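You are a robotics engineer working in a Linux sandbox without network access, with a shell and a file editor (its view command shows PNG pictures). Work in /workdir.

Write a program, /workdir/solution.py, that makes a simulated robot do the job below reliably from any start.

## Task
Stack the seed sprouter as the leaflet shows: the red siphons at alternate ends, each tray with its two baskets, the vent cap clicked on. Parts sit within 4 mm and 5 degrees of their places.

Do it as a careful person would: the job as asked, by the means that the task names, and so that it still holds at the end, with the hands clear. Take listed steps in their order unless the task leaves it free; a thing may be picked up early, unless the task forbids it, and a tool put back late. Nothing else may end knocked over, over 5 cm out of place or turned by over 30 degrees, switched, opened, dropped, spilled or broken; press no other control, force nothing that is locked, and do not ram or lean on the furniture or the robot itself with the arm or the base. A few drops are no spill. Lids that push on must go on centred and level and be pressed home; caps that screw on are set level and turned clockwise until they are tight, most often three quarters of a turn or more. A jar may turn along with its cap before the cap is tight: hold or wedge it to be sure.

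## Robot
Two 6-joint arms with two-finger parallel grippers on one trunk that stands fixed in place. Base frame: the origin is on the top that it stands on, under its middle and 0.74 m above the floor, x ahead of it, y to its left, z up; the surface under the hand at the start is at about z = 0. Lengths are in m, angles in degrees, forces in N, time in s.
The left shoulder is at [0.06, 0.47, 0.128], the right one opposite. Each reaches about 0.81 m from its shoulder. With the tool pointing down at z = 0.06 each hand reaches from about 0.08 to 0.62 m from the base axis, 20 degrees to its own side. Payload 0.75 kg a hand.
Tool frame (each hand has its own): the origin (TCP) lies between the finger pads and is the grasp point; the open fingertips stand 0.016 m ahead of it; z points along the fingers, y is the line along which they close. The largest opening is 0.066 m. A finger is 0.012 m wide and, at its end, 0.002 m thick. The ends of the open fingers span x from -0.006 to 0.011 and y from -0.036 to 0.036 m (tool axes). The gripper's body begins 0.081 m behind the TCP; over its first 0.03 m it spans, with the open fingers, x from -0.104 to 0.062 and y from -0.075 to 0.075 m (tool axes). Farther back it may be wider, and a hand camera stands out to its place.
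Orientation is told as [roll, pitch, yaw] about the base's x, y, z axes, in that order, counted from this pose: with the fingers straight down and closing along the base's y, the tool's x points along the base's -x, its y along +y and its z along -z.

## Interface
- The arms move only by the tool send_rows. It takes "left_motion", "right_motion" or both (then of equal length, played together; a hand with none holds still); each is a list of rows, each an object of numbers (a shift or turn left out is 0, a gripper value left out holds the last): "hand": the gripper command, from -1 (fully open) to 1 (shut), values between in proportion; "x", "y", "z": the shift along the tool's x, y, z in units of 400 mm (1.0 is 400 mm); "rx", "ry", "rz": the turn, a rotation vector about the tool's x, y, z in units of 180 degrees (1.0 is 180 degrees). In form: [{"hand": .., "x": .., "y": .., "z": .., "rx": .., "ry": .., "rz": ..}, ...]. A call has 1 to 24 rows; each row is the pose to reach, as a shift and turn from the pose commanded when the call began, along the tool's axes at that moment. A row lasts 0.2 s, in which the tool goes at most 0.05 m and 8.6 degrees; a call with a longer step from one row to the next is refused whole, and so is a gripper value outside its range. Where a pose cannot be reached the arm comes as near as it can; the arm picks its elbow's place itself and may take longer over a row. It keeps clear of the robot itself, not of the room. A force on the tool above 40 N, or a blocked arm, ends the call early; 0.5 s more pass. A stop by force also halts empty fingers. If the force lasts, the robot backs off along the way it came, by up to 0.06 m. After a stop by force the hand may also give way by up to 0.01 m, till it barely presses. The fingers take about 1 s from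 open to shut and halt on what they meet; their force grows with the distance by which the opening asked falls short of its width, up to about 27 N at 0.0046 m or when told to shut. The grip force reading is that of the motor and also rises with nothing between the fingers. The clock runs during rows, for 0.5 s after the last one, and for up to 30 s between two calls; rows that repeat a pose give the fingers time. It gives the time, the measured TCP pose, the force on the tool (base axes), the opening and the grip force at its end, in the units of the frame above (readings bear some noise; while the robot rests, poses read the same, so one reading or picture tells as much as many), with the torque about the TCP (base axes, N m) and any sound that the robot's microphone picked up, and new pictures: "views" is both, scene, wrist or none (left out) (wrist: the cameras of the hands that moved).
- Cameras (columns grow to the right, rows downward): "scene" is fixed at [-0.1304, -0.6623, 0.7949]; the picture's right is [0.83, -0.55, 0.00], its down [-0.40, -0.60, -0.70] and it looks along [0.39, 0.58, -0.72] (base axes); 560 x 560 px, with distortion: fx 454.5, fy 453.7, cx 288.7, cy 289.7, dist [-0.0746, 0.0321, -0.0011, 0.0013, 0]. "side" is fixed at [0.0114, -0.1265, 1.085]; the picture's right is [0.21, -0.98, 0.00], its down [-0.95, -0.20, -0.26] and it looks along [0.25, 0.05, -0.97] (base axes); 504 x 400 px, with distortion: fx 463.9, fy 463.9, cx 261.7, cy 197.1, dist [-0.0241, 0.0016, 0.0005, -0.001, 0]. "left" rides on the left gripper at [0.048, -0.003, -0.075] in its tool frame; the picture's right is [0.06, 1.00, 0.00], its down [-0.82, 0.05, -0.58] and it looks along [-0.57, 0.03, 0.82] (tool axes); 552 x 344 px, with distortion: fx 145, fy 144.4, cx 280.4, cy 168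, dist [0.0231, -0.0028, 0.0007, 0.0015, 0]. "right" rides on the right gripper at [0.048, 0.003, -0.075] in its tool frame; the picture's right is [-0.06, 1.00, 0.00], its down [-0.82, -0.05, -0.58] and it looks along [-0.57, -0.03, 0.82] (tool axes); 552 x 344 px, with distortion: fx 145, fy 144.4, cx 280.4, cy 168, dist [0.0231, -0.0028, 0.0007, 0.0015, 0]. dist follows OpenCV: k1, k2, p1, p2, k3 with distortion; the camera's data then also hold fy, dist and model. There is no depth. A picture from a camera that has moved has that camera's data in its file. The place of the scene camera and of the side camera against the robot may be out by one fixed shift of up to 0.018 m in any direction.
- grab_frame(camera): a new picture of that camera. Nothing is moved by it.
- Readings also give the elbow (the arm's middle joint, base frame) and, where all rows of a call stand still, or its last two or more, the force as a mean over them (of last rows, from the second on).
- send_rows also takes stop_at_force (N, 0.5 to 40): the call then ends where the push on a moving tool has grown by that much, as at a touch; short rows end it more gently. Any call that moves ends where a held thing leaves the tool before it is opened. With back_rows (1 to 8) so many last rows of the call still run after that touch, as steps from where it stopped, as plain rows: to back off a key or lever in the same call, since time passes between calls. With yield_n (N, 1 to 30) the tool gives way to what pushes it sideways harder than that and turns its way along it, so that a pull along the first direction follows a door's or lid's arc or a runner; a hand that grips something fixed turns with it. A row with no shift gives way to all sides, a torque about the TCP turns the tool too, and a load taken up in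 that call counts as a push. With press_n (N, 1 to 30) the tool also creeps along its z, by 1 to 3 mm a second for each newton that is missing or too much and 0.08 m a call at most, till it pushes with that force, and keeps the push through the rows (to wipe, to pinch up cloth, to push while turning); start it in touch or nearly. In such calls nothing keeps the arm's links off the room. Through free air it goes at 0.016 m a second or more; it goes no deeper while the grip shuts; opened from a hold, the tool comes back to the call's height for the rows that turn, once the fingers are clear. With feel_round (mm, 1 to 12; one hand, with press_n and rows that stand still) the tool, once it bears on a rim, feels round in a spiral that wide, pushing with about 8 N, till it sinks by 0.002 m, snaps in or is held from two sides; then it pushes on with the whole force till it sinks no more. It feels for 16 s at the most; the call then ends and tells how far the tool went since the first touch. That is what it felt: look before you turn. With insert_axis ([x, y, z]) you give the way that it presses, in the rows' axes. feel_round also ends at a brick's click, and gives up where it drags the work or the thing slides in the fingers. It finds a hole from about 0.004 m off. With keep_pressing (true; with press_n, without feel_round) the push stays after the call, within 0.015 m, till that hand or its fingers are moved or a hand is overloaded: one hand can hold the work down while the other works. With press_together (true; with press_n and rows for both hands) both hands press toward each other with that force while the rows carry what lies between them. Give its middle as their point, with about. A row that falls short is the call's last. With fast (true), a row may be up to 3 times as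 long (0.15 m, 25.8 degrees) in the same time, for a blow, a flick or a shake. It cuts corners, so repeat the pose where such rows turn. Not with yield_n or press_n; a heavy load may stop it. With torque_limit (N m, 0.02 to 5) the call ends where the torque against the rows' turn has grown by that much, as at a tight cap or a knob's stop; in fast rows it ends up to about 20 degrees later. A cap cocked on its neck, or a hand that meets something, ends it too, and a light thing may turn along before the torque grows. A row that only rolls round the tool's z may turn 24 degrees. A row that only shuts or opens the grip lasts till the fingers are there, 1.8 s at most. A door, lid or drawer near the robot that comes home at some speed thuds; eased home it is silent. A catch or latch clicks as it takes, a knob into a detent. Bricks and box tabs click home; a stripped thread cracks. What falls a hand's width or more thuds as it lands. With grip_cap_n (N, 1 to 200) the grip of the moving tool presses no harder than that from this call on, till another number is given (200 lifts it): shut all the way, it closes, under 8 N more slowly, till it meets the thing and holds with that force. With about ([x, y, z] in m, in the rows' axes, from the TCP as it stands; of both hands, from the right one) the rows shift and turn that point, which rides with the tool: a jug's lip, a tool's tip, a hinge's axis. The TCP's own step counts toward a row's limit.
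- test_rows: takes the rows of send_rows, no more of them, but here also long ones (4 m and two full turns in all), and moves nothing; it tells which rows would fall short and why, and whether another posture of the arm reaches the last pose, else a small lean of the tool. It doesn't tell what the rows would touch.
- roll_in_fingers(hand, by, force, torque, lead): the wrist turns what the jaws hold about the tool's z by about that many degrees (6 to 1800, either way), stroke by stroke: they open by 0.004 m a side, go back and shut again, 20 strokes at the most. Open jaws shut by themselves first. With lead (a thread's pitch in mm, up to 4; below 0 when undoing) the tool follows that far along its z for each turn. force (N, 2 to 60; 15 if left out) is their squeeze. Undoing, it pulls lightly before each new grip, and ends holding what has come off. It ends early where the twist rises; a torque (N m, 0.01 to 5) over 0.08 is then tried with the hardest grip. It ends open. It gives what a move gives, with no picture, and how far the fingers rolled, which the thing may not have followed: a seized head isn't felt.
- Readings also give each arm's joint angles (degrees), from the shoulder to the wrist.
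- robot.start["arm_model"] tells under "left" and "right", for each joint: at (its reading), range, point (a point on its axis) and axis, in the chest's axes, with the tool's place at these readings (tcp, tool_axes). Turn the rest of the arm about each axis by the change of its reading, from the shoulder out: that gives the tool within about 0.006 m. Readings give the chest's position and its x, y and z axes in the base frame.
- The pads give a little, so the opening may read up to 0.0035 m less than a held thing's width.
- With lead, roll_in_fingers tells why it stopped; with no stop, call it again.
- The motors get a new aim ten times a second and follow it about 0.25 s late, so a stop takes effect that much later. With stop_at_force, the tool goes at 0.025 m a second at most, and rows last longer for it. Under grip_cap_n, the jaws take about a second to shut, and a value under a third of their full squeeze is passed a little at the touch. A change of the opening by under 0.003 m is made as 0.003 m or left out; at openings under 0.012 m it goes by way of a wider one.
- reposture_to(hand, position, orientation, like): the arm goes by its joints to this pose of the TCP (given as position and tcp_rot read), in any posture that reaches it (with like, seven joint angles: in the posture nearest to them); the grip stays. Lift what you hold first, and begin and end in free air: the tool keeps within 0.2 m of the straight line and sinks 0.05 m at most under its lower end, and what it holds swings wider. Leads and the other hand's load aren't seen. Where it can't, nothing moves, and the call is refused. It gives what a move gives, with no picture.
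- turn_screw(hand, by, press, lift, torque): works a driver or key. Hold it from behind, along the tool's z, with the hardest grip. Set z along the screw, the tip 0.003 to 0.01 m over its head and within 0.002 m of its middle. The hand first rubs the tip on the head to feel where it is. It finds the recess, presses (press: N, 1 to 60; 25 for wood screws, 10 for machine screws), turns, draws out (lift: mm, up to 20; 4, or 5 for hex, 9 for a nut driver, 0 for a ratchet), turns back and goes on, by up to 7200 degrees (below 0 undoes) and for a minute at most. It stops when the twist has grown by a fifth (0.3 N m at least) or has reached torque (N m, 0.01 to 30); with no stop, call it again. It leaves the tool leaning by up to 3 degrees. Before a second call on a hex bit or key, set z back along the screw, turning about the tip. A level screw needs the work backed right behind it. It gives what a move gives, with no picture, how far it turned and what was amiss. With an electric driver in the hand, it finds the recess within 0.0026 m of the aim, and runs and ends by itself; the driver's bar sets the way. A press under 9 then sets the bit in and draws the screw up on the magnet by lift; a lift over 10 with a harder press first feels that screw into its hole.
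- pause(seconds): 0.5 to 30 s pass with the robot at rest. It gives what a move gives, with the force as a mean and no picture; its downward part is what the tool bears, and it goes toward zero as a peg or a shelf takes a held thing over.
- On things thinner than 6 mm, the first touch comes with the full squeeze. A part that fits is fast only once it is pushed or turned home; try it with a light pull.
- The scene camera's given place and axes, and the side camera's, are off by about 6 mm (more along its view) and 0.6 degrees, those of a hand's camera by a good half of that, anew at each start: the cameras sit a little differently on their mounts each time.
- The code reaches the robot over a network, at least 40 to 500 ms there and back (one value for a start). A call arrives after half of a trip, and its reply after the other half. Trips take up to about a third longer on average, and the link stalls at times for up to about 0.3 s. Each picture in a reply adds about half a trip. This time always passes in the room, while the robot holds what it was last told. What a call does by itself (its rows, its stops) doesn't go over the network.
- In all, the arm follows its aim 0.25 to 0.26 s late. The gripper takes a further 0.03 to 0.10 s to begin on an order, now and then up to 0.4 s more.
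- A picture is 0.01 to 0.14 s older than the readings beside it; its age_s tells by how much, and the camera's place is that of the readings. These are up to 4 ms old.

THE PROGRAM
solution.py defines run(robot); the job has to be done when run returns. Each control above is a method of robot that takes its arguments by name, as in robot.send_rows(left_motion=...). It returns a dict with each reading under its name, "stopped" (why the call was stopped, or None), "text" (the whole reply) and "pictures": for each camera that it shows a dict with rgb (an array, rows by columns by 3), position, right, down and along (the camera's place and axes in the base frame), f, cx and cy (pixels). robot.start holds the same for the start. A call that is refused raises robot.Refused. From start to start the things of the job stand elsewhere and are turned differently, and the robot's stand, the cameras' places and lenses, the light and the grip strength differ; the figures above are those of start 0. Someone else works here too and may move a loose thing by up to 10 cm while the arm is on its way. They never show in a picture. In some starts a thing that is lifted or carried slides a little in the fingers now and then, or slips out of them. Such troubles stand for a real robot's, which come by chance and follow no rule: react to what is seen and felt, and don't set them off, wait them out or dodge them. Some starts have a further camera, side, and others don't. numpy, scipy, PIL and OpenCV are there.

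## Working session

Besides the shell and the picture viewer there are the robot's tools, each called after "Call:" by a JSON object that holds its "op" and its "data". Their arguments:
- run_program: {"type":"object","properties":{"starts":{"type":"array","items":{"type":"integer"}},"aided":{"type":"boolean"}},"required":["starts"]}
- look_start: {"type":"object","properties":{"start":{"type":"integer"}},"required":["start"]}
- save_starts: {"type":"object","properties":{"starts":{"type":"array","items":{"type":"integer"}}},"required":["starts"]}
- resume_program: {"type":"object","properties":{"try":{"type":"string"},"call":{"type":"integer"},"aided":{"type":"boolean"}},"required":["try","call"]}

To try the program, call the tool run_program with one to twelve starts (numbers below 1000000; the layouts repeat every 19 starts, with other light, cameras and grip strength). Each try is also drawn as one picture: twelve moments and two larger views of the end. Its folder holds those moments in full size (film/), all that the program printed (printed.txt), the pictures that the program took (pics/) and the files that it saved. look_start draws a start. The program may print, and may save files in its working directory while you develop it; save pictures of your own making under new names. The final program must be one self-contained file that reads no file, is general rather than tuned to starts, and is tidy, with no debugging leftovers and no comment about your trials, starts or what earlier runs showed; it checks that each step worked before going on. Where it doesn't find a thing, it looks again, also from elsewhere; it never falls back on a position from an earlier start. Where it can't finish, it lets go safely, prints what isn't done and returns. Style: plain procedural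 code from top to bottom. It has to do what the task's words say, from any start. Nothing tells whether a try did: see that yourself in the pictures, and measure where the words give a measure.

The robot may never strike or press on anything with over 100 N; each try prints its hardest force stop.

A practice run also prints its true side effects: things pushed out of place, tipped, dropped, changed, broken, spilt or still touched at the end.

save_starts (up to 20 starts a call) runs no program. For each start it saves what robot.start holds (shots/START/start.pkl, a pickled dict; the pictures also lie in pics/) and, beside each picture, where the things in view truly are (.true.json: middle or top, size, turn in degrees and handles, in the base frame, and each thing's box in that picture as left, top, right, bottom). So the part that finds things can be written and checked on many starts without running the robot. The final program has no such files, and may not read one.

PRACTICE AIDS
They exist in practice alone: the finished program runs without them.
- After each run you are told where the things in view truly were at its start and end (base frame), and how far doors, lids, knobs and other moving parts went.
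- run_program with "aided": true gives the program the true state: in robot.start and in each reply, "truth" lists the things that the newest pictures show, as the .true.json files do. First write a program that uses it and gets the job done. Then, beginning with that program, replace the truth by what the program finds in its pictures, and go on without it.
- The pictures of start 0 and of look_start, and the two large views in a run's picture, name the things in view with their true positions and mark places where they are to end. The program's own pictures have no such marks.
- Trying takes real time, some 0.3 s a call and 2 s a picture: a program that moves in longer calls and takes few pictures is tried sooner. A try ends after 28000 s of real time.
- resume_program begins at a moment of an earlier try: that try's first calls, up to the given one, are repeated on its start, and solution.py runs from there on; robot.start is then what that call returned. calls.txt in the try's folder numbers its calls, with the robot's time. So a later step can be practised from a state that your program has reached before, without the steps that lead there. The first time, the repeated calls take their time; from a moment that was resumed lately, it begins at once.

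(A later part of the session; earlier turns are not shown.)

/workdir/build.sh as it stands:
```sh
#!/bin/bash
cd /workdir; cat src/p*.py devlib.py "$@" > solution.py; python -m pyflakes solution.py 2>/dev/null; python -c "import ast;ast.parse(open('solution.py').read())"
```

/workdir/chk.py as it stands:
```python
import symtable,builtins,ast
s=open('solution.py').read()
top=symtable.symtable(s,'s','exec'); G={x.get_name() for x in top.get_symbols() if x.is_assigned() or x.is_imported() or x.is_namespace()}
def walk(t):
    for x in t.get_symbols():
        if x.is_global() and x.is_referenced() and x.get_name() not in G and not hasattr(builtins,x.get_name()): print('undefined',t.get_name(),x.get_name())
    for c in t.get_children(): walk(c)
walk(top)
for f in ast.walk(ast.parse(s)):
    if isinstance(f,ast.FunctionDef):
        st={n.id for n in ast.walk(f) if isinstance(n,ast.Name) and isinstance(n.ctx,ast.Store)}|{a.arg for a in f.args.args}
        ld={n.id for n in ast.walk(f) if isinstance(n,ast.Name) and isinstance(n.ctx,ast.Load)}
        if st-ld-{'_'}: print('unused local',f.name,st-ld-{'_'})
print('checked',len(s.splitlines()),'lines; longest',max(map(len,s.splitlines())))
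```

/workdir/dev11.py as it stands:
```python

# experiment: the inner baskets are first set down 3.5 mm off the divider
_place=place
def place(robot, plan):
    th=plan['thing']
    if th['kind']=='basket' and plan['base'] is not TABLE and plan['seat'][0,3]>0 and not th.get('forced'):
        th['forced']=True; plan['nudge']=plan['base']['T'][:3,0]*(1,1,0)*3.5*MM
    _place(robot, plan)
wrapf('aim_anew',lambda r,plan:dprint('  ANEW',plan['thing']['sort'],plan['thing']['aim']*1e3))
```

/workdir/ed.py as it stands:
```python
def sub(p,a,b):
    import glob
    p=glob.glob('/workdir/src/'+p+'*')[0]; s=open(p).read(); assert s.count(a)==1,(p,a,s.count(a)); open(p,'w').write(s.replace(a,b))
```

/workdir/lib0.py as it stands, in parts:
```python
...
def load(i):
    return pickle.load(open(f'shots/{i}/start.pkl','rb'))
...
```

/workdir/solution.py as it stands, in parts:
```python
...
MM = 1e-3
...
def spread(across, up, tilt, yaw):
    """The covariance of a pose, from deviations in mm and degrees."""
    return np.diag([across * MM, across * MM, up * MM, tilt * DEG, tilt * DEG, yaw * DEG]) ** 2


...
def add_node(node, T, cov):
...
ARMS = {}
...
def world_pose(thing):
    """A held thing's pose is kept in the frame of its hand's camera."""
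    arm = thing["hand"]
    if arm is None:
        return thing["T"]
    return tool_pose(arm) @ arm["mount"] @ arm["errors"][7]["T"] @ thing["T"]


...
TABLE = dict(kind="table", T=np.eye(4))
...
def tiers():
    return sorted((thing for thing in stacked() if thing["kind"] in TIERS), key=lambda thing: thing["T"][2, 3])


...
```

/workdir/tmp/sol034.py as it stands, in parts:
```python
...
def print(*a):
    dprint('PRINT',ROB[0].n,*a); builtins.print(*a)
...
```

```bash
cd /workdir; for s in 121 96 97 98; do echo == $s; f=$(find runs/034_start$s -name dbg.txt); grep -E -B1 "ANEW|DONE .* basket" $f | grep -v "^--" | sed -E 's/thing [0-9./]+ base [0-9./-]+//; s/tilt.*//' | paste - - | cut -c1-170; done; f=$(find runs/034_start121 -name dbg.txt); n=$(grep -n "PRINT" $f | head -1 | cut -d: -f1); sed -n "$((n-8)),$((n+45))p" $f | grep -v settle | cut -c1-200
```

```text
== 121
   look 95  rel[  0.4   0.3  -2.1 | -0.5  -0.3  -0.3]  TRUE [0.358, 0.033] yaw -102.0 	  DONE green basket True
   look 148  rel[  1.2  -0.2   0.4 |  2.2  -1.0   0.1]  TRUE [0.343, -0.028] yaw -102.0 	  DONE green basket True
   look 253  rel[  1.2   1.4   0.4 | -0.3  -0.8   0.2]  TRUE [0.331, -0.076] yaw -102.0 	  DONE orange basket True
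   look 286  rel[ -2.4  -1.3  -1.0 |  0.8   0.1  -0.0]  TRUE [0.347, -0.012] yaw -102.0 	  DONE orange basket True
   front left True	  ANEW tray [ 0.44 -0.28  0.  ]
   look 453  rel[ -0.0   0.0   1.1 | -0.4   0.6  -0.0]  TRUE [0.359, 0.035] yaw 77.0 	  DONE purple basket True
   look 489  rel[ -3.1   0.3   0.1 |  1.2  -0.3   0.3]  TRUE [0.344, -0.03] yaw 77.0 	  ANEW purple basket [-0.31 -1.95  0.  ]
  DONE purple basket False	   look 515  rel[ -1.3   0.4   0.5 |  0.2  -0.3   0.6]  TRUE [0.344, -0.029] yaw 78.0 
  DONE purple basket True	
== 96
   look 110  rel[  1.4   1.1  -1.5 | -0.6  -0.4  -0.0]  TRUE [0.286, 0.114] yaw -87.0 	  DONE green basket True
   look 138  rel[ -3.0  -1.0  -1.7 |  0.7   0.2   0.1]  TRUE [0.29, 0.049] yaw -86.0 	  ANEW green basket [-0.38 -2.03  0.  ]
  DONE green basket False	   look 170  rel[  2.4  -0.7  -1.2 | -1.0  -0.1   0.0]  TRUE [0.288, 0.049] yaw 94.0 
  DONE green basket True	   look 262  rel[ -0.7  -0.1  -0.3 | -0.4   0.3   0.7]  TRUE [0.293, 0.003] yaw -86.0 
  DONE orange basket True	   look 293  rel[ -3.1  -1.4   0.4 |  0.6  -0.0  -0.3]  TRUE [0.287, 0.069] yaw -86.0 
  ANEW orange basket [0.6  1.99 0.  ]	  DONE orange basket False
   look 321  rel[  1.4  -0.4   0.1 |  0.0   0.1  -0.2]  TRUE [0.29, 0.067] yaw 94.0 	  DONE orange basket True
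   look 423  rel[ -0.2   0.4   1.0 | -0.5   1.4  -0.0]  TRUE [0.285, 0.115] yaw 93.0 	  DONE purple basket True
   look 459  rel[ -3.0   0.2  -0.9 |  0.2   0.1   0.4]  TRUE [0.289, 0.049] yaw -86.0 	  ANEW purple basket [ 0.25 -1.98  0.  ]
  DONE purple basket False	   look 487  rel[ -1.5  -0.5   0.4 |  0.4   0.5   0.5]  TRUE [0.29, 0.051] yaw -86.0 
  DONE purple basket True	
== 97
   look 105  rel[ -0.7   0.2  -0.4 | -0.3   0.1  -0.0]  TRUE [0.314, 0.043] yaw 92.0 	  DONE green basket True
   look 132  rel[ -3.3  -0.6  -1.4 |  1.3   0.3  -0.1]  TRUE [0.316, -0.023] yaw -88.0 	  ANEW green basket [-0.25 -1.85  0.  ]
  DONE green basket False	   look 167  rel[  1.6  -0.9  -2.1 | -0.7   0.3  -0.3]  TRUE [0.315, -0.021] yaw 92.0 
  DONE green basket True	   look 252  rel[ -0.8  -1.0   0.2 | -0.1   0.4   0.0]  TRUE [0.317, -0.069] yaw 92.0 
  DONE orange basket True	   look 295  rel[  2.9  -1.5  -1.2 | -0.1   1.0  -0.2]  TRUE [0.317, -0.004] yaw -88.0 
  ANEW orange basket [0.34 2.25 0.  ]	  DONE orange basket False
   look 325  rel[  1.7  -0.3  -0.3 | -0.8   0.1  -0.2]  TRUE [0.317, -0.005] yaw -89.0 	  DONE orange basket True
   look 411  rel[ -0.3   0.2   1.7 |  0.6  -1.3   0.0]  TRUE [0.315, 0.044] yaw 91.0 	  DONE purple basket True
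   look 441  rel[  3.0   0.7   0.6 | -1.0   0.1   0.3]  TRUE [0.318, -0.023] yaw 92.0 	  ANEW purple basket [-0.33 -2.    0.  ]
  DONE purple basket False	   look 470  rel[  2.2   0.0  -2.0 | -0.6  -0.5   0.2]  TRUE [0.317, -0.023] yaw 92.0 
  DONE purple basket True	
== 98
   look 101  rel[ -0.1   0.5  -1.5 | -0.1  -0.1   0.3]  TRUE [0.338, 0.031] yaw -95.0 	  DONE green basket True
   look 127  rel[ -3.5  -0.5  -1.9 | -0.5   0.9   0.0]  TRUE [0.332, -0.035] yaw -96.0 	  ANEW green basket [-0.41 -1.73  0.  ]
  DONE green basket False	   look 155  rel[  2.4  -1.2  -0.5 | -1.1  -0.1   0.2]  TRUE [0.331, -0.035] yaw 85.0 
  DONE green basket True	   look 236  rel[  1.6  -0.5   1.7 |  0.4  -0.6   0.4]  TRUE [0.328, -0.081] yaw -95.0 
  DONE orange basket True	   look 268  rel[  3.0  -1.2  -1.0 |  0.0   0.5  -0.2]  TRUE [0.335, -0.016] yaw 85.0 
  ANEW orange basket [-0.4   2.02  0.  ]	  DONE orange basket False
   look 297  rel[  2.9  -0.1   0.5 |  0.8  -0.4   0.3]  TRUE [0.335, -0.016] yaw 85.0 	  DONE orange basket True
   look 387  rel[ -0.7  -0.3   1.8 | -0.2   0.9  -0.2]  TRUE [0.339, 0.031] yaw 84.0 	  DONE purple basket True
   look 416  rel[ -2.8  -0.8   0.7 |  0.8  -0.5  -0.1]  TRUE [0.333, -0.036] yaw -95.0 	  ANEW purple basket [-0.6  -2.03  0.  ]
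  DONE purple basket False	   look 450  rel[ -1.3   0.2   0.3 |  0.2  -0.6   0.0]  TRUE [0.333, -0.035] yaw -95.0 
  DONE purple basket True	
   step 310 rel[  0.3  -1.1   1.5 | -0.0   0.0  -0.2] lag -1.5 F [10.8, -16.4, 2.9]
   step 311 rel[  0.8  -1.0   0.2 | -0.1  -0.2   0.1] lag 3.2 F [5.0, -8.8, 9.0]
   look 312 thing 1.00/0.41 base 0.38/0.33 rel[  1.0  -1.0   0.1 | -0.2  -0.3   0.1] d[  0.0  -0.1  -0.1 | -0.1  -0.1   0.0] TRUE [0.359, 0.041] yaw -35.0 tilt 1 z [0.097, 0.126]
   look 315 thing 1.00/1.00 base 0.62/0.42 rel[  0.8  -0.8  -0.6 | -0.2   0.0  -0.1]  TRUE [0.359, 0.041] yaw -35.0 tilt 0 z [0.097, 0.126]
  DONE siphon True
PICK tray (tray)  [0.18, 0.171, -0.0] left 90 16 cost 2.0 call 315 t 551.4
   look 318 thing 0.49/0.67 base -   TRUE [0.174, 0.173] yaw 180.0 tilt 0 z [0.0, 0.046]
   look 320 thing 0.38/0.63 base -   TRUE [0.174, 0.173] yaw 180.0 tilt 0 z [0.0, 0.046]
PRINT 320 the tray is not where it was; trying again
   look 324 thing 0.38/0.63 base -   TRUE [0.174, 0.173] yaw 180.0 tilt 0 z [0.0, 0.046]
   FOUND tray [('tray', [0.179, 0.171], -1)]
PICK tray (tray)  [0.179, 0.171, -0.0] left -90 -16 cost 1.8 call 324 t 567.6
   look 327 thing 1.00/0.66 base -   TRUE [0.174, 0.173] yaw 180.0 tilt 0 z [0.0, 0.046]
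PRINT 327 the tray lies the other way round; trying again
PICK tray (tray)  [0.18, 0.171, -0.0] left 90 16 cost 6.0 call 329 t 575.5
   look 332 thing 0.52/0.76 base -   TRUE [0.174, 0.173] yaw 180.0 tilt 0 z [0.0, 0.046]
   look 334 thing 0.39/0.62 base -   TRUE [0.174, 0.173] yaw 180.0 tilt 0 z [0.0, 0.046]
   FOUND tray [('tray', [0.155, 0.17], 1)]
PRINT 334 the tray is not where it was; trying again
PICK tray (tray)  [0.153, 0.17, -0.0] left -90 -16 cost 1.8 call 337 t 587.6
   look 340 thing 0.06/0.66 base -   TRUE [0.174, 0.173] yaw 180.0 tilt 0 z [0.0, 0.046]
   FOUND tray [('tray', [0.179, 0.171], -1)]
PRINT 340 the tray is not where it was; trying again
PICK tray (tray)  [0.179, 0.171, -0.0] left 90 16 cost 2.0 call 342 t 594.0
   look 345 thing 0.47/0.72 base -   TRUE [0.174, 0.173] yaw 180.0 tilt 0 z [0.0, 0.046]
   look 347 thing 0.45/0.62 base -   TRUE [0.174, 0.173] yaw 180.0 tilt 0 z [0.0, 0.046]
   grip 5.2
   look 354 thing 0.40/0.48 base -   TRUE [0.176, 0.173] yaw 179.0 tilt 0 z [0.0, 0.046]
   look 356 thing 0.31/0.48 base -  d[ -0.0   0.0   0.0 |  0.0  -0.0  -0.0] TRUE [0.177, 0.173] yaw 179.0 tilt 0 z [0.057, 0.104]
  PLACE on tray call 356
   look 358 thing 0.58/0.31 base - rel[ -9.8  21.4  64.3 | -0.1   0.2   0.3] d[ -0.0   0.0   0.0 |  0.0  -0.0  -0.0] TRUE [0.369, -0.015] yaw -102.0 tilt 0 z [0.189, 0.236]
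  LOWER nudge [0. 0. 0.]
   look 360 thing 0.41/0.24 base 0.92/0.15 rel[ -1.7   0.2   9.4 | -0.1   0.0  -0.1] d[ -0.0   0.0   0.0 |  0.0  -0.0  -0.0] TRUE [0.347, -0.018] yaw -102.0 tilt 0 z [0.134, 0.181]
   dip 367 rel[  1.1   0.3   3.7 |  0.2   0.2   0.1] lag 7.8 F [-6.1, 10.3, 3.1]
   look 368 thing 0.81/0.23 base 0.85/0.16 rel[  1.8   1.6   2.9 | -0.8  -1.5   1.4] SLID[  0.5   1.1  -0.9 | -1.0  -1.6   1.3] TRUE [0.347, -0.021] yaw -102.0 tilt 0 z [0.129, 0.175]
   look 370 thing 0.71/0.25 base 0.82/0.15 rel[  3.7   1.9  12.9 | -1.3  -1.5   1.0] d[  0.0   0.1   0.1 |  0.1  -0.2   0.0] TRUE [0.346, -0.023] yaw -103.0 tilt 1 z [0.138, 0.185]
  LOWER nudge [0.78 0.91 0.  ]
   look 372 thing 0.71/0.23 base 0.88/0.17 rel[  0.6   3.1  10.7 |  0.1  -0.1  -0.5] d[  0.0   0.1   0.4 |  0.1  -0.3  -0.1] TRUE [0.348, -0.021] yaw -104.0 tilt 2 z [0.133, 0.186]
   dip 376 rel[  0.0   1.5   6.1 | -0.1  -0.7  -0.1] lag 9.8 F [-3.7, 6.9, 5.9]
   look 377 thing 0.74/0.22 base 0.87/0.17 rel[  0.0   1.5   6.4 | -0.6  -0.8   0.1] d[  0.1  -0.2   0.3 | -0.5  -0.1   0.0] TRUE [0.346, -0.02] yaw -104.0 tilt 2 z [0.129, 0.18]
   look 380 thing 0.81/0.41 base 0.36/0.13 rel[ -2.3  -0.1   2.9 |  0.3   2.1  -0.3]  TRUE [0.346, -0.02] yaw -104.0 tilt 2 z [0.129, 0.18]
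   look 383 thing 0.46/0.35 base 0.61/0.15 rel[ -2.5   0.1   2.9 |  0.3   2.0  -0.6]  TRUE [0.346, -0.02] yaw -104.0 tilt 2 z [0.129, 0.18]
   front left True
  ANEW tray [ 0.44 -0.28  0.  ]
  DONE tray False
PICK tray (tray)  [0.35, -0.021, 0.131] left -90 -16 cost 1.7 call 383 t 653.5
   look 387 thing 1.00/0.52 base -   TRUE [0.346, -0.02] yaw -104.0 tilt 2 z [0.129, 0.18]
   look 389 thing 1.00/0.54 base -   TRUE [0.346, -0.02] yaw -104.0 tilt 2 z [0.129, 0.18]
```

```bash
cd /workdir; d=$(dirname $(find runs/034_start121 -name dbg.txt)); python - <<EOF
import cv2,numpy as np
ims=[cv2.imread('$d/ov_%03d.jpg'%n) for n in (320,327)]
cv2.imwrite('tmp/v.png',np.vstack(ims))
EOF
```

```text
(no output)
```

View /workdir/tmp/v.png

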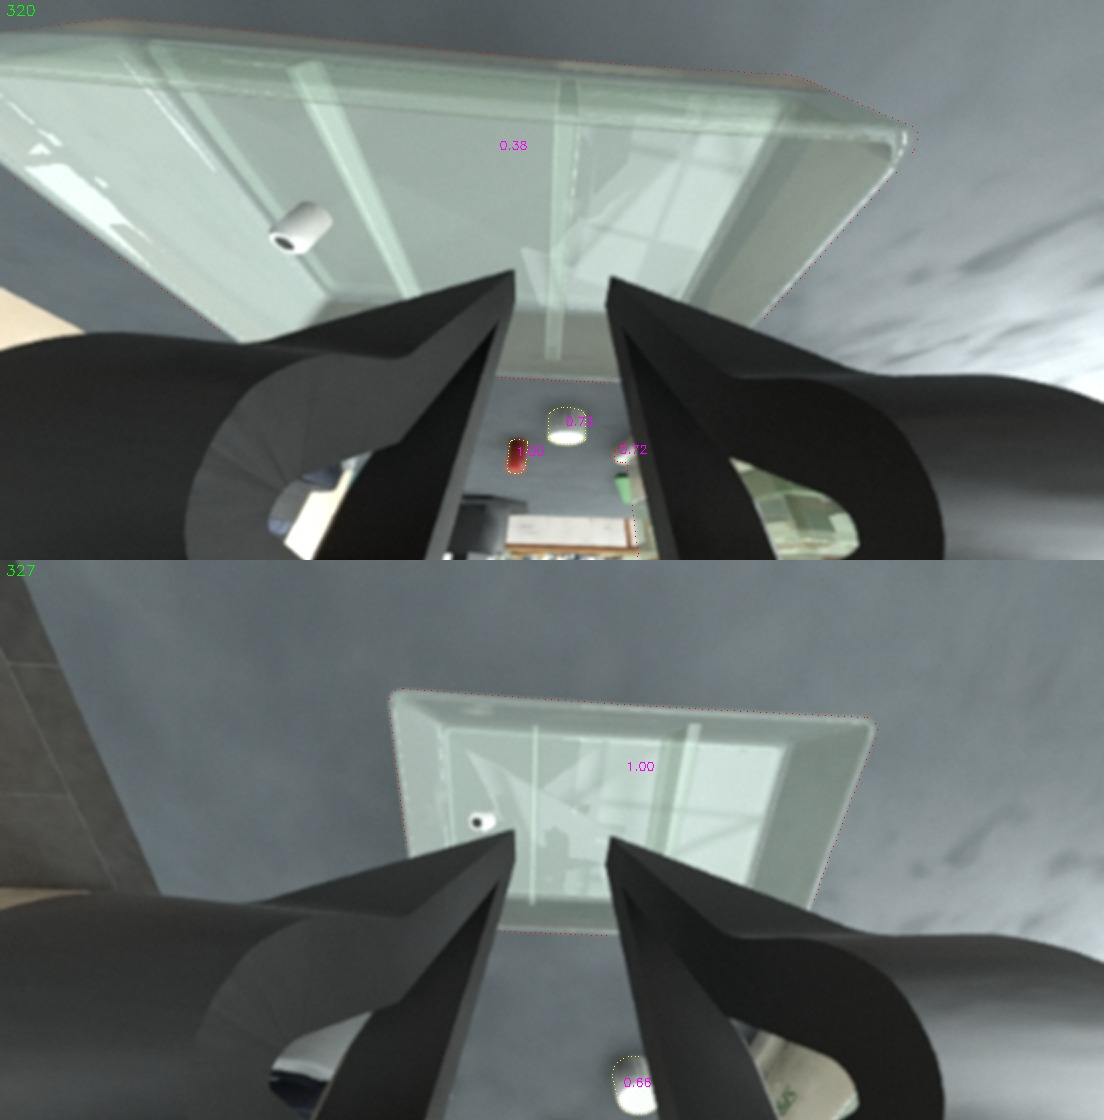

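```bash
cd /workdir; cat > /tmp/e5.py <<'EOF'
from ed import sub
sub('p4','''# For each sort of which a part has got lost, where that was; and the sorts that may have fallen over.
LAST_SEEN = {}
''','''# For each sort of which a part has got lost, where that was and which grips had failed on it.
LOST = {}
# The sorts of which a part may have fallen over.
''')
sub('p4','''            add_node(thing, thing["T"], spread(100, 0.05, 0.02, 60))
''','''            if sort in LOST and norm(thing["T"][:3, 3] - LOST[sort]["place"]) < 30 * MM:
                thing["tried"] = LOST[sort]["tried"]
            add_node(thing, thing["T"], spread(100, 0.05, 0.02, 60))
''')
sub('p7','''thing["sort"] in LAST_SEEN):''','''thing["sort"] in LOST):''')
sub('p7','''    LAST_SEEN[thing["sort"]] = world_pose(thing)[:3, 3] * (1, 1, 0)
''','''    LOST[thing["sort"]] = dict(place=world_pose(thing)[:3, 3] * (1, 1, 0), tried=thing["tried"])
''')
sub('p7','''    near = LAST_SEEN.get(sort, known[0])
''','''    near = LOST[sort]["place"] if sort in LOST else known[0]
''')
sub('p8','''            aim_anew(plan)


def aim_anew(plan):
    """Marks a thing that is off its seat to be set down again, aimed the other way."""
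    thing = plan["thing"]
    offset = (thing["T"] - plan["base"]["T"] @ plan["seat"])[:3, 3] * (1, 1, 0)
    thing.update(placed=False, aim=plan["nudge"] - np.clip(offset / 2, -2 * MM, 2 * MM))
''','''            aim_anew(plan, 1)


def aim_anew(plan, share):
    """Marks a thing that is off its seat to be set down again, aimed back by a share of its offset."""
    thing = plan["thing"]
    offset = (thing["T"] - plan["base"]["T"] @ plan["seat"])[:3, 3] * (1, 1, 0)
    thing.update(placed=False, aim=plan["nudge"] - share * np.clip(offset, -4 * MM, 4 * MM))
''')
sub('p8','''    else:
        aim_anew(plan)
''','''    else:
        aim_anew(plan, 0.5)
''')
EOF
PYTHONPATH=. python /tmp/e5.py; grep -n "LAST_SEEN" src/*.py dev*.py sim.py; sed -i 's/lambda r,plan:dprint(.  ANEW/lambda r,plan,s:dprint('"'"'  ANEW/' dev11.py
cat > dev12.py <<'EOF'

# experiment: one tray and one basket are never recognised from the first grip that is chosen for them
BLIND={}; _is_gone=is_gone
def is_gone(thing):
    for arm in ARMS.values():
        plan=arm['plan']
        if plan and plan['thing'] is thing and not arm['held'] and thing['base'] is TABLE and thing['sort'] in ('tray','orange basket') and len(tiers())==2+(thing['sort']!='tray'):
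            way=(plan['thing']['T']@plan['grip'])[:3,:3]
            first=BLIND.setdefault(thing['sort'],(arm['name'],way))
            if first[0]==arm['name'] and norm(first[1]-way)<0.1: return True
    return _is_gone(thing)
EOF
./build.sh dev1.py dev11.py dev12.py; cp solution.py tmp/sol035.py; python chk.py | head; tail -3 dev11.py
```

```text
unused local make_view {'channel'}
unused local b_look {'robot'}
unused local a_slide {'r', 'view'}
checked 2036 lines; longest 375
        th['forced']=True; plan['nudge']=plan['base']['T'][:3,0]*(1,1,0)*3.5*MM
    _place(robot, plan)
wrapf('aim_anew',lambda r,plan,s:dprint('  ANEW',plan['thing']['sort'],plan['thing']['aim']*1e3))
```

Call:
{"op": "run_program", "data": {"starts": [121,99,101,102], "aided": true}}

```text
start 121: the program ran to its end; ended at 1169 s after 657 calls; force stops 0; side effects: none; picture: runs/035_start121/film.png
truly, at the start (base frame, m): sprouter dish middle [0.346, -0.022, 0.026], turned -102.0 degrees; sprouter tray middle [0.174, 0.173, 0.023], turned 180.0 degrees; siphon cap middle [0.202, 0.077, 0.015], turned -18.0 degrees; green seed basket middle [0.599, 0.18, 0.015], turned 171.0 degrees; green seed basket middle [0.507, 0.186, 0.015], turned 15.0 degrees; sprouter tray middle [0.178, -0.27, 0.023], turned 65.0 degrees; siphon cap middle [0.166, -0.085, 0.015], turned -144.0 degrees; orange seed basket middle [0.522, 0.064, 0.015], turned -39.0 degrees; orange seed basket middle [0.469, -0.068, 0.015], turned 2.0 degrees; sprouter tray middle [0.376, 0.218, 0.023], turned -81.0 degrees; siphon cap middle [0.114, -0.099, 0.015], turned -137.0 degrees; purple seed basket middle [0.494, -0.185, 0.015], turned 85.0 degrees; purple seed basket middle [0.494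, -0.309, 0.015], turned 25.0 degrees; sprouter lid middle [0.358, -0.262, 0.014], turned -73.0 degrees; vent cap middle [0.213, -0.011, 0.011], turned -43.0 degrees; sprouter leaflet middle [0.654, -0.29, 0.133], turned -90.0 degrees
truly, at the end (base frame, m): sprouter dish middle [0.346, -0.022, 0.026], turned -102.0 degrees; sprouter tray middle [0.346, -0.023, 0.152], turned -102.0 degrees; siphon cap middle [0.359, 0.04, 0.112], turned -17.0 degrees; green seed basket middle [0.345, -0.03, 0.071], turned -102.0 degrees; green seed basket middle [0.358, 0.032, 0.071], turned 78.0 degrees; sprouter tray middle [0.346, -0.023, 0.111], turned 78.0 degrees; siphon cap middle [0.332, -0.084, 0.153], turned -117.0 degrees; orange seed basket middle [0.348, -0.014, 0.112], turned -102.0 degrees; orange seed basket middle [0.335, -0.078, 0.112], turned -102.0 degrees; sprouter tray middle [0.346, -0.023, 0.07], turned -102.0 degrees; siphon cap middle [0.333, -0.085, 0.071], turned -59.0 degrees; purple seed basket middle [0.358, 0.032, 0.153], turned -102.0 degrees; purple seed basket middle [0.344, -0.032, 0.153], turned 78.0 degrees; sprouter lid middle [0.345, -0.022, 0.184], turned -102.0 degrees; vent cap middle [0.345, -0.022, 0.191], turned 35.0 degrees
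the tray is not where it was; trying again
the orange basket is not where it was; trying again
the stack is not where it was; trying again
the siphon is not where it was; trying again
the right arm does not reach; trying again
The sprouter is stacked.

start 99: the program ran to its end; ended at 1317 s after 717 calls; force stops 0; side effects: none; picture: runs/035_start99/film.png
truly, at the start (base frame, m): sprouter dish middle [0.264, -0.009, 0.026], turned -85.0 degrees; sprouter tray middle [0.142, 0.226, 0.023], turned -96.0 degrees; siphon cap middle [0.158, 0.082, 0.015], turned -68.0 degrees; green seed basket middle [0.442, 0.319, 0.015], turned -96.0 degrees; green seed basket middle [0.578, 0.128, 0.015], turned -135.0 degrees; sprouter tray middle [0.045, -0.219, 0.023], turned 12.0 degrees; siphon cap middle [0.169, 0.027, 0.015], turned 105.0 degrees; orange seed basket middle [0.378, 0.041, 0.015], turned 174.0 degrees; orange seed basket middle [0.407, -0.063, 0.015], turned -176.0 degrees; sprouter tray middle [0.297, 0.238, 0.023], turned -76.0 degrees; siphon cap middle [0.099, -0.001, 0.015], turned -11.0 degrees; purple seed basket middle [0.373, -0.179, 0.015], turned 7.0 degrees; purple seed basket middle [0.42, -0.293, 0.015], turned -10.0 degrees; sprouter lid middle [0.288, -0.378, 0.014], turned 118.0 degrees; vent cap middle [0.123, -0.088, 0.011], turned -56.0 degrees; sprouter leaflet middle [0.583, -0.262, 0.133], turned -93.0 degrees
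truly, at the end (base frame, m): sprouter dish middle [0.264, -0.008, 0.026], turned -85.0 degrees; sprouter tray middle [0.264, -0.009, 0.152], turned -85.0 degrees; siphon cap middle [0.26, 0.055, 0.112], turned 75.0 degrees; green seed basket middle [0.26, 0.047, 0.071], turned 95.0 degrees; green seed basket middle [0.266, -0.017, 0.071], turned -85.0 degrees; sprouter tray middle [0.265, -0.008, 0.111], turned 95.0 degrees; siphon cap middle [0.269, -0.072, 0.071], turned 7.0 degrees; orange seed basket middle [0.266, 0.0, 0.112], turned -85.0 degrees; orange seed basket middle [0.27, -0.063, 0.112], turned -85.0 degrees; sprouter tray middle [0.265, -0.009, 0.07], turned -85.0 degrees; siphon cap middle [0.269, -0.072, 0.153], turned 116.0 degrees; purple seed basket middle [0.259, 0.048, 0.153], turned -85.0 degrees; purple seed basket middle [0.265, -0.015, 0.153], turned -85.0 degrees; sprouter lid middle [0.264, -0.009, 0.184], turned -85.0 degrees; vent cap middle [0.264, -0.009, 0.191], turned -79.0 degrees; sprouter leaflet middle [0.583, -0.262, 0.133], turned -93.0 degrees
the green basket is not where it was; trying again
the tray is not where it was; trying again
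the orange basket is not where it was; trying again
the left arm does not reach; trying again
The sprouter is stacked.

start 101: the program ran to its end; ended at 1189 s after 639 calls; force stops 0; side effects: none; picture: runs/035_start101/film.png
truly, at the start (base frame, m): sprouter dish middle [0.362, -0.04, 0.026], turned -79.0 degrees; sprouter tray middle [0.169, 0.241, 0.023], turned -116.0 degrees; siphon cap middle [0.233, 0.106, 0.015], turned 148.0 degrees; green seed basket middle [0.658, 0.178, 0.015], turned 117.0 degrees; green seed basket middle [0.486, 0.167, 0.015], turned -15.0 degrees; sprouter tray middle [0.108, -0.228, 0.023], turned -141.0 degrees; siphon cap middle [0.165, -0.036, 0.015], turned 7.0 degrees; orange seed basket middle [0.531, 0.036, 0.015], turned 11.0 degrees; orange seed basket middle [0.481, -0.077, 0.015], turned 0.0 degrees; sprouter tray middle [0.366, 0.22, 0.023], turned -78.0 degrees; siphon cap middle [0.156, -0.078, 0.015], turned -93.0 degrees; purple seed basket middle [0.486, -0.19, 0.015], turned 0.0 degrees; purple seed basket middle [0.462, -0.331, 0.015], turned 21.0 degrees; sprouter lid middle [0.325, -0.273, 0.014], turned -74.0 degrees; vent cap middle [0.098, -0.061, 0.011], turned -81.0 degrees; sprouter leaflet middle [0.641, -0.268, 0.133], turned -86.0 degrees
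truly, at the end (base frame, m): sprouter dish middle [0.362, -0.04, 0.026], turned -79.0 degrees; sprouter tray middle [0.362, -0.039, 0.07], turned -79.0 degrees; siphon cap middle [0.35, 0.022, 0.112], turned -89.0 degrees; green seed basket middle [0.363, -0.045, 0.071], turned -79.0 degrees; green seed basket middle [0.351, 0.017, 0.071], turned -79.0 degrees; sprouter tray middle [0.362, -0.04, 0.111], turned 101.0 degrees; siphon cap middle [0.375, -0.101, 0.071], turned 32.0 degrees; orange seed basket middle [0.361, -0.031, 0.112], turned 101.0 degrees; orange seed basket middle [0.374, -0.094, 0.112], turned -79.0 degrees; sprouter tray middle [0.361, -0.04, 0.152], turned -79.0 degrees; siphon cap middle [0.373, -0.102, 0.153], turned 11.0 degrees; purple seed basket middle [0.35, 0.016, 0.153], turned -79.0 degrees; purple seed basket middle [0.363, -0.049, 0.153], turned 101.0 degrees; sprouter lid middle [0.361, -0.04, 0.184], turned 101.0 degrees; vent cap middle [0.361, -0.04, 0.191], turned -171.0 degrees
the tray is not where it was; trying again
the orange basket is not where it was; trying again
the siphon is not where it was; trying again
The sprouter is stacked.

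start 102: the program ran to its end; ended at 1070 s after 565 calls; force stops 0; side effects: none; picture: runs/035_start102/film.png
truly, at the start (base frame, m): sprouter dish middle [0.346, -0.022, 0.026], turned -102.0 degrees; sprouter tray middle [0.174, 0.173, 0.023], turned 180.0 degrees; siphon cap middle [0.202, 0.077, 0.015], turned -18.0 degrees; green seed basket middle [0.599, 0.18, 0.015], turned 171.0 degrees; green seed basket middle [0.507, 0.185, 0.015], turned 15.0 degrees; sprouter tray middle [0.177, -0.27, 0.023], turned 65.0 degrees; siphon cap middle [0.166, -0.085, 0.015], turned -144.0 degrees; orange seed basket middle [0.522, 0.064, 0.015], turned -39.0 degrees; orange seed basket middle [0.469, -0.068, 0.015], turned 2.0 degrees; sprouter tray middle [0.376, 0.218, 0.023], turned -81.0 degrees; siphon cap middle [0.114, -0.099, 0.015], turned -137.0 degrees; purple seed basket middle [0.494, -0.185, 0.015], turned 85.0 degrees; purple seed basket middle [0.494, -0.31, 0.015], turned 25.0 degrees; sprouter lid middle [0.358, -0.262, 0.014], turned -73.0 degrees; vent cap middle [0.213, -0.011, 0.011], turned -43.0 degrees; sprouter leaflet middle [0.654, -0.29, 0.133], turned -90.0 degrees
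truly, at the end (base frame, m): sprouter dish middle [0.346, -0.022, 0.026], turned -102.0 degrees; sprouter tray middle [0.346, -0.022, 0.07], turned -102.0 degrees; siphon cap middle [0.359, 0.04, 0.112], turned -147.0 degrees; green seed basket middle [0.358, 0.033, 0.071], turned 77.0 degrees; green seed basket middle [0.346, -0.028, 0.071], turned 78.0 degrees; sprouter tray middle [0.346, -0.023, 0.111], turned 78.0 degrees; siphon cap middle [0.332, -0.085, 0.153], turned -113.0 degrees; orange seed basket middle [0.347, -0.014, 0.112], turned -103.0 degrees; orange seed basket middle [0.334, -0.076, 0.112], turned 78.0 degrees; sprouter tray middle [0.345, -0.023, 0.152], turned -102.0 degrees; siphon cap middle [0.333, -0.083, 0.071], turned -63.0 degrees; purple seed basket middle [0.357, 0.033, 0.153], turned 78.0 degrees; purple seed basket middle [0.344, -0.03, 0.153], turned 78.0 degrees; sprouter lid middle [0.345, -0.023, 0.184], turned -102.0 degrees; vent cap middle [0.345, -0.023, 0.191], turned 32.0 degrees
the tray is not where it was; trying again
the orange basket is not where it was; trying again
The sprouter is stacked.
```

```bash
cd /workdir; for s in 121 99 101 102; do echo == $s; f=$(find runs/035_start$s -name dbg.txt); grep -E -B1 "ANEW .* basket|DONE .* basket True" $f | grep -E "look|ANEW" | sed -E 's/thing [0-9./]+ base [0-9./-]+//; s/\|.*//' | tr -s ' ' | tr '\n' ';' | cut -c1-700; echo; done; for s in 121 99; do echo == $s; f=$(find runs/035_start$s -name dbg.txt); n=$(grep -n "does not reach" $f | head -1 | cut -d: -f1); sed -n "$((n-16)),$((n+8))p" $f | grep -v settle | sed 's/ F \[.*//' | cut -c1-200; done
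```

```text
== 121
 look 103 rel[ -0.1 -0.1 -0.3 ; look 148 rel[ 3.6 0.5 1.1 ; ANEW green basket [-0.52 0.17 0. ]; look 194 rel[ 1.0 0.4 0.2 ; look 335 rel[ -0.1 0.4 0.7 ; look 367 rel[ 2.2 -0.2 1.3 ; look 502 rel[ 0.4 0.7 -1.1 ; look 534 rel[ -2.7 -0.2 1.1 ;

== 99
 look 99 rel[ 1.2 -0.4 -0.7 ; look 148 rel[ -2.6 -0.6 -1.0 ; look 316 rel[ 1.3 -0.2 -0.0 ; look 348 rel[ -2.7 0.3 0.2 ; ANEW orange basket [-0.31 0.77 0. ]; look 389 rel[ -2.1 1.0 -0.3 ; look 505 rel[ -0.8 0.1 1.4 ; look 558 rel[ -0.3 -0.2 0.2 ;

== 101
 look 140 rel[ 0.8 0.8 0.1 ; look 192 rel[ -2.9 -1.5 -0.2 ; ANEW green basket [-1.79 1.21 0. ]; look 225 rel[ -0.8 -0.7 -1.8 ; look 317 rel[ -1.5 1.3 0.5 ; look 361 rel[ 2.2 0.1 -0.5 ; look 458 rel[ 0.5 0.4 0.5 ; look 494 rel[ -2.5 0.8 -0.2 ;

== 102
 look 97 rel[ -0.6 0.8 2.1 ; look 125 rel[ -3.1 0.7 -2.1 ; ANEW green basket [ 0.56 -0.56 0. ]; look 155 rel[ 0.3 -0.7 -0.8 ; look 250 rel[ 1.8 1.3 -2.0 ; look 308 rel[ 2.1 -0.2 3.3 ; look 389 rel[ 1.3 0.3 -1.5 ; look 417 rel[ -2.9 -0.6 -1.1 ; ANEW purple basket [-0.72 -0.48 0. ]; look 443 rel[ -0.6 0.2 -1.5 ;

== 121
   dip 426 rel[  0.4  -0.5  -0.5 | -0.5   0.3   0.1] lag 3.6
   look 427 thing 0.92/0.42 base - rel[  0.5  -0.5  -0.3 | -0.5  -0.1   0.0] d[  0.1  -0.1   0.2 | -0.1  -0.4  -0.1] TRUE [0.346, -0.023] yaw -102.0 tilt 0 z [0.129, 0.175]
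   look 430 thing 1.00/0.55 base - rel[  0.8  -0.4  -0.9 | -0.3  -0.6   0.0]  TRUE [0.346, -0.023] yaw -102.0 tilt 0 z [0.129, 0.175]
   look 434 thing 0.41/0.33 base 0.65/0.13 rel[  0.6  -0.5  -0.9 | -0.3  -0.6   0.0]  TRUE [0.346, -0.023] yaw -102.0 tilt 0 z [0.129, 0.175]
   front left True
  DONE tray True
PICK purple basket (basket)  [0.501, -0.183, 0.0] right 0 -16 cost 7.8 call 434 t 769.6
   look 439 thing 1.00/0.72 base -   TRUE [0.494, -0.185] yaw 85.0 tilt 0 z [0.0, 0.03]
   look 441 thing 1.00/0.70 base -   TRUE [0.494, -0.185] yaw 85.0 tilt 0 z [0.0, 0.03]
   grip 21.1
   look 444 thing 1.00/0.61 base -   TRUE [0.495, -0.185] yaw 85.0 tilt 0 z [0.0, 0.03]
   look 446 thing 1.00/0.62 base -  d[  0.0   0.0   0.0 | -0.0  -0.4   0.0] TRUE [0.495, -0.185] yaw 85.0 tilt 0 z [0.058, 0.088]
  PLACE on tray call 446
   look 449 thing 1.00/0.62 base 1.00/0.36 rel[-13.5   2.7  58.0 |  0.1  -0.8   0.2] d[  0.2  -0.1   0.1 |  0.0  -0.9   0.1] TRUE [0.352, 0.019] yaw 78.0 tilt 1 z [0.195, 0.226]
  LOWER nudge [0. 0. 0.]
   look 451 thing 0.97/0.64 base 1.00/0.36 rel[ -6.7  -0.6  42.5 |  0.0  -0.5  -0.3] d[  0.1   0.0  -0.0 | -0.0  -0.6   0.0] TRUE [0.356, 0.025] yaw 77.0 tilt 2 z [0.179, 0.211]
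PRINT 451 the right arm does not reach; trying again
  PLACE on table call 453
   look 455 thing 1.00/0.61 base - rel[  0.8   1.2  62.2 |  0.1   0.2   0.2] d[ -0.1   0.0  -0.0 | -0.0   0.0  -0.1] TRUE [0.124, 0.09] yaw 123.0 tilt 3 z [0.061, 0.093]
  LOWER nudge [0. 0. 0.]
   look 457 thing 1.00/0.61 base - rel[ -1.3  -0.8   6.6 | -0.2   0.5   0.0] d[ -0.0  -0.0  -0.0 | -0.0   0.2  -0.0] TRUE [0.127, 0.09] yaw 123.0 tilt 3 z [0.005, 0.038]
   dip 461 rel[  0.2  -0.3   0.9 | -0.3  -0.2  -0.1] lag 4.9
   look 462 thing 1.00/0.61 base - rel[  0.3  -0.5   0.8 | -0.3   0.0  -0.1] d[ -0.0   0.0   0.0 | -0.1   0.2  -0.0] TRUE [0.125, 0.091] yaw 123.0 tilt 2 z [0.0, 0.032]
  DONE purple basket False
== 99
   look 246 thing 0.99/0.72 base -   TRUE [0.378, 0.041] yaw 174.0 tilt 0 z [0.0, 0.03]
   grip 20.8
   look 250 thing 0.99/0.61 base -   TRUE [0.378, 0.042] yaw 174.0 tilt 0 z [0.0, 0.03]
   look 252 thing 0.92/0.57 base -  d[  0.0   0.1   0.2 | -0.0  -0.6   0.0] TRUE [0.379, 0.041] yaw 174.0 tilt 0 z [0.061, 0.091]
  PLACE on tray call 252
   look 255 thing 0.97/0.57 base 1.00/0.23 rel[ -7.2  -3.4  60.4 |  0.0  -0.4  -0.1] d[  0.3   0.0   0.0 | -0.0  -0.9  -0.1] TRUE [0.264, -0.058] yaw -86.0 tilt 1 z [0.156, 0.187]
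  LOWER nudge [0. 0. 0.]
   look 257 thing 0.97/0.62 base 1.00/0.24 rel[ -7.0  -2.4  36.2 | -0.1   0.5   0.1] d[  0.1  -0.1  -0.1 | -0.0  -0.3  -0.1] TRUE [0.265, -0.058] yaw -86.0 tilt 2 z [0.131, 0.163]
   dip 263 rel[ -0.7  -0.0  23.6 | -0.4   1.2  -0.1] lag -6.5
   step 264 rel[ -1.2   1.1  25.9 |  0.4  -0.1   0.1] lag 3.9
   look 265 thing 1.00/0.62 base 0.92/0.30 rel[ -1.2   1.1  26.0 |  0.4  -0.2  -0.1] d[  0.0   0.2  -0.1 | -0.0  -0.1  -0.0] TRUE [0.269, -0.063] yaw -86.0 tilt 2 z [0.121, 0.153]
   look 267 thing 1.00/0.57 base 1.00/0.27 rel[ -5.8  -1.4  43.2 |  0.1  -1.1  -0.0] d[  0.3   0.0   0.2 |  0.0  -1.3  -0.1] TRUE [0.266, -0.059] yaw -86.0 tilt 2 z [0.138, 0.17]
  LOWER nudge [ 0.08 -1.4   0.  ]
   look 269 thing 1.00/0.62 base 1.00/0.28 rel[ -6.2  -5.1  39.6 |  0.1   0.1  -0.1] d[ -0.0  -0.0  -0.0 | -0.0   0.1   0.0] TRUE [0.262, -0.059] yaw -86.0 tilt 3 z [0.134, 0.167]
PRINT 269 the left arm does not reach; trying again
  PLACE on table call 271
   look 275 thing 1.00/0.61 base - rel[ -0.3  -1.3  60.8 |  0.1   0.7   0.0] d[  0.1  -0.1  -0.1 | -0.1   0.2   0.0] TRUE [0.248, 0.239] yaw 4.0 tilt 4 z [0.058, 0.091]
  LOWER nudge [0. 0. 0.]
   look 277 thing 1.00/0.61 base - rel[  0.2  -0.5   5.6 |  0.3   1.0  -0.3] d[ -0.2  -0.1   0.1 | -0.1   0.6   0.0] TRUE [0.249, 0.24] yaw 4.0 tilt 3 z [0.003, 0.036]
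   dip 283 rel[  1.5  -2.2   1.0 | -0.3  -0.1  -0.0] lag 5.0
   look 284 thing 1.00/0.60 base - rel[  1.9  -2.3   1.0 | -0.2  -0.2   0.0] d[  0.2   0.0   0.1 |  0.1   0.0   0.1] TRUE [0.25, 0.238] yaw 4.0 tilt 0 z [0.0, 0.03]
  DONE orange basket False
```

```bash
cd /workdir; export OMP_NUM_THREADS=1; python - <<'EOF'
import pickle,glob
for s,ns in ((121,(449,451)),(99,(255,257,263,269))):
    L=pickle.load(open(glob.glob(f'runs/035_start{s}/**/log.pkl',recursive=True)[0],'rb'))
    for n in ns:
        r=L[n][2]; a='right' if s==121 else 'left'
        print(s,n,[v for k,v in r.items() if k.startswith(a) and 'joint' in k])
EOF
sed -n 55,73p src/p6_plan.py; for r in 025 026 029 030 032 033 034 035; do echo $r $(cat runs/${r}_*/printed.txt | grep -c "does not reach") of $(ls -d runs/${r}_* | wc -l); done
```

```text
121 449 [[58.0, 39.0, 0.0, 32.4, 2.8, 95.6, 161.6], [10.0, -330.0]]
121 451 [[58.1, 42.0, 0.0, 30.0, 2.3, 95.8, 162.1], [10.0, -330.0]]
99 255 [[67.4, 44.7, 0.0, 28.7, 1.9, 101.2, 162.0], [330.0, -10.0]]
99 257 [[67.4, 44.3, 0.0, 34.1, 1.6, 97.4, 161.9], [330.0, -10.0]]
99 263 [[67.5, 48.1, 0.0, 29.3, 1.6, 99.2, 161.9], [330.0, -10.0]]
99 269 [[68.0, 46.2, 0.0, 29.8, 1.0, 100.6, 162.5], [330.0, -10.0]]
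    return 45 * MM if is_inside(thing, base) else 22 * MM


def stance_cost(arm, T, points, near, depth):
    """What speaks against the tool going straight down by depth to T; inf if it cannot."""
    cost = 0
    for lift in (0, depth, HOVER):
        q = true_joints(arm, hover(arm, T) if lift == HOVER else raised(T, lift), 1)
        room = room_in_joints(q)
        if room < 2 * DEG:
            return np.inf
        gap = clearance(arm, q, points, near)
        if gap < 5 * MM:
            return np.inf
        cost = max(cost, (max(25 * MM - gap, 0) / (10 * MM)) ** 2
                   + (max(25 * DEG - room, 0) / (15 * DEG)) ** 2 + 6 * (room < 5 * DEG))
    return cost


025 0 of 12
026 0 of 4
029 0 of 4
030 1 of 3
032 1 of 12
033 0 of 3
034 0 of 4
035 2 of 4
```

```bash
cd /workdir; cat src/p*.py > solution.py; python chk.py; grep -n -E "open\(|pickle|truth|dprint|wrapf" solution.py; rm -rf tmp/src036; cp -r src tmp/src036; cp solution.py tmp/sol036.py
```

```text
unused local make_view {'channel'}
checked 1919 lines; longest 118
```

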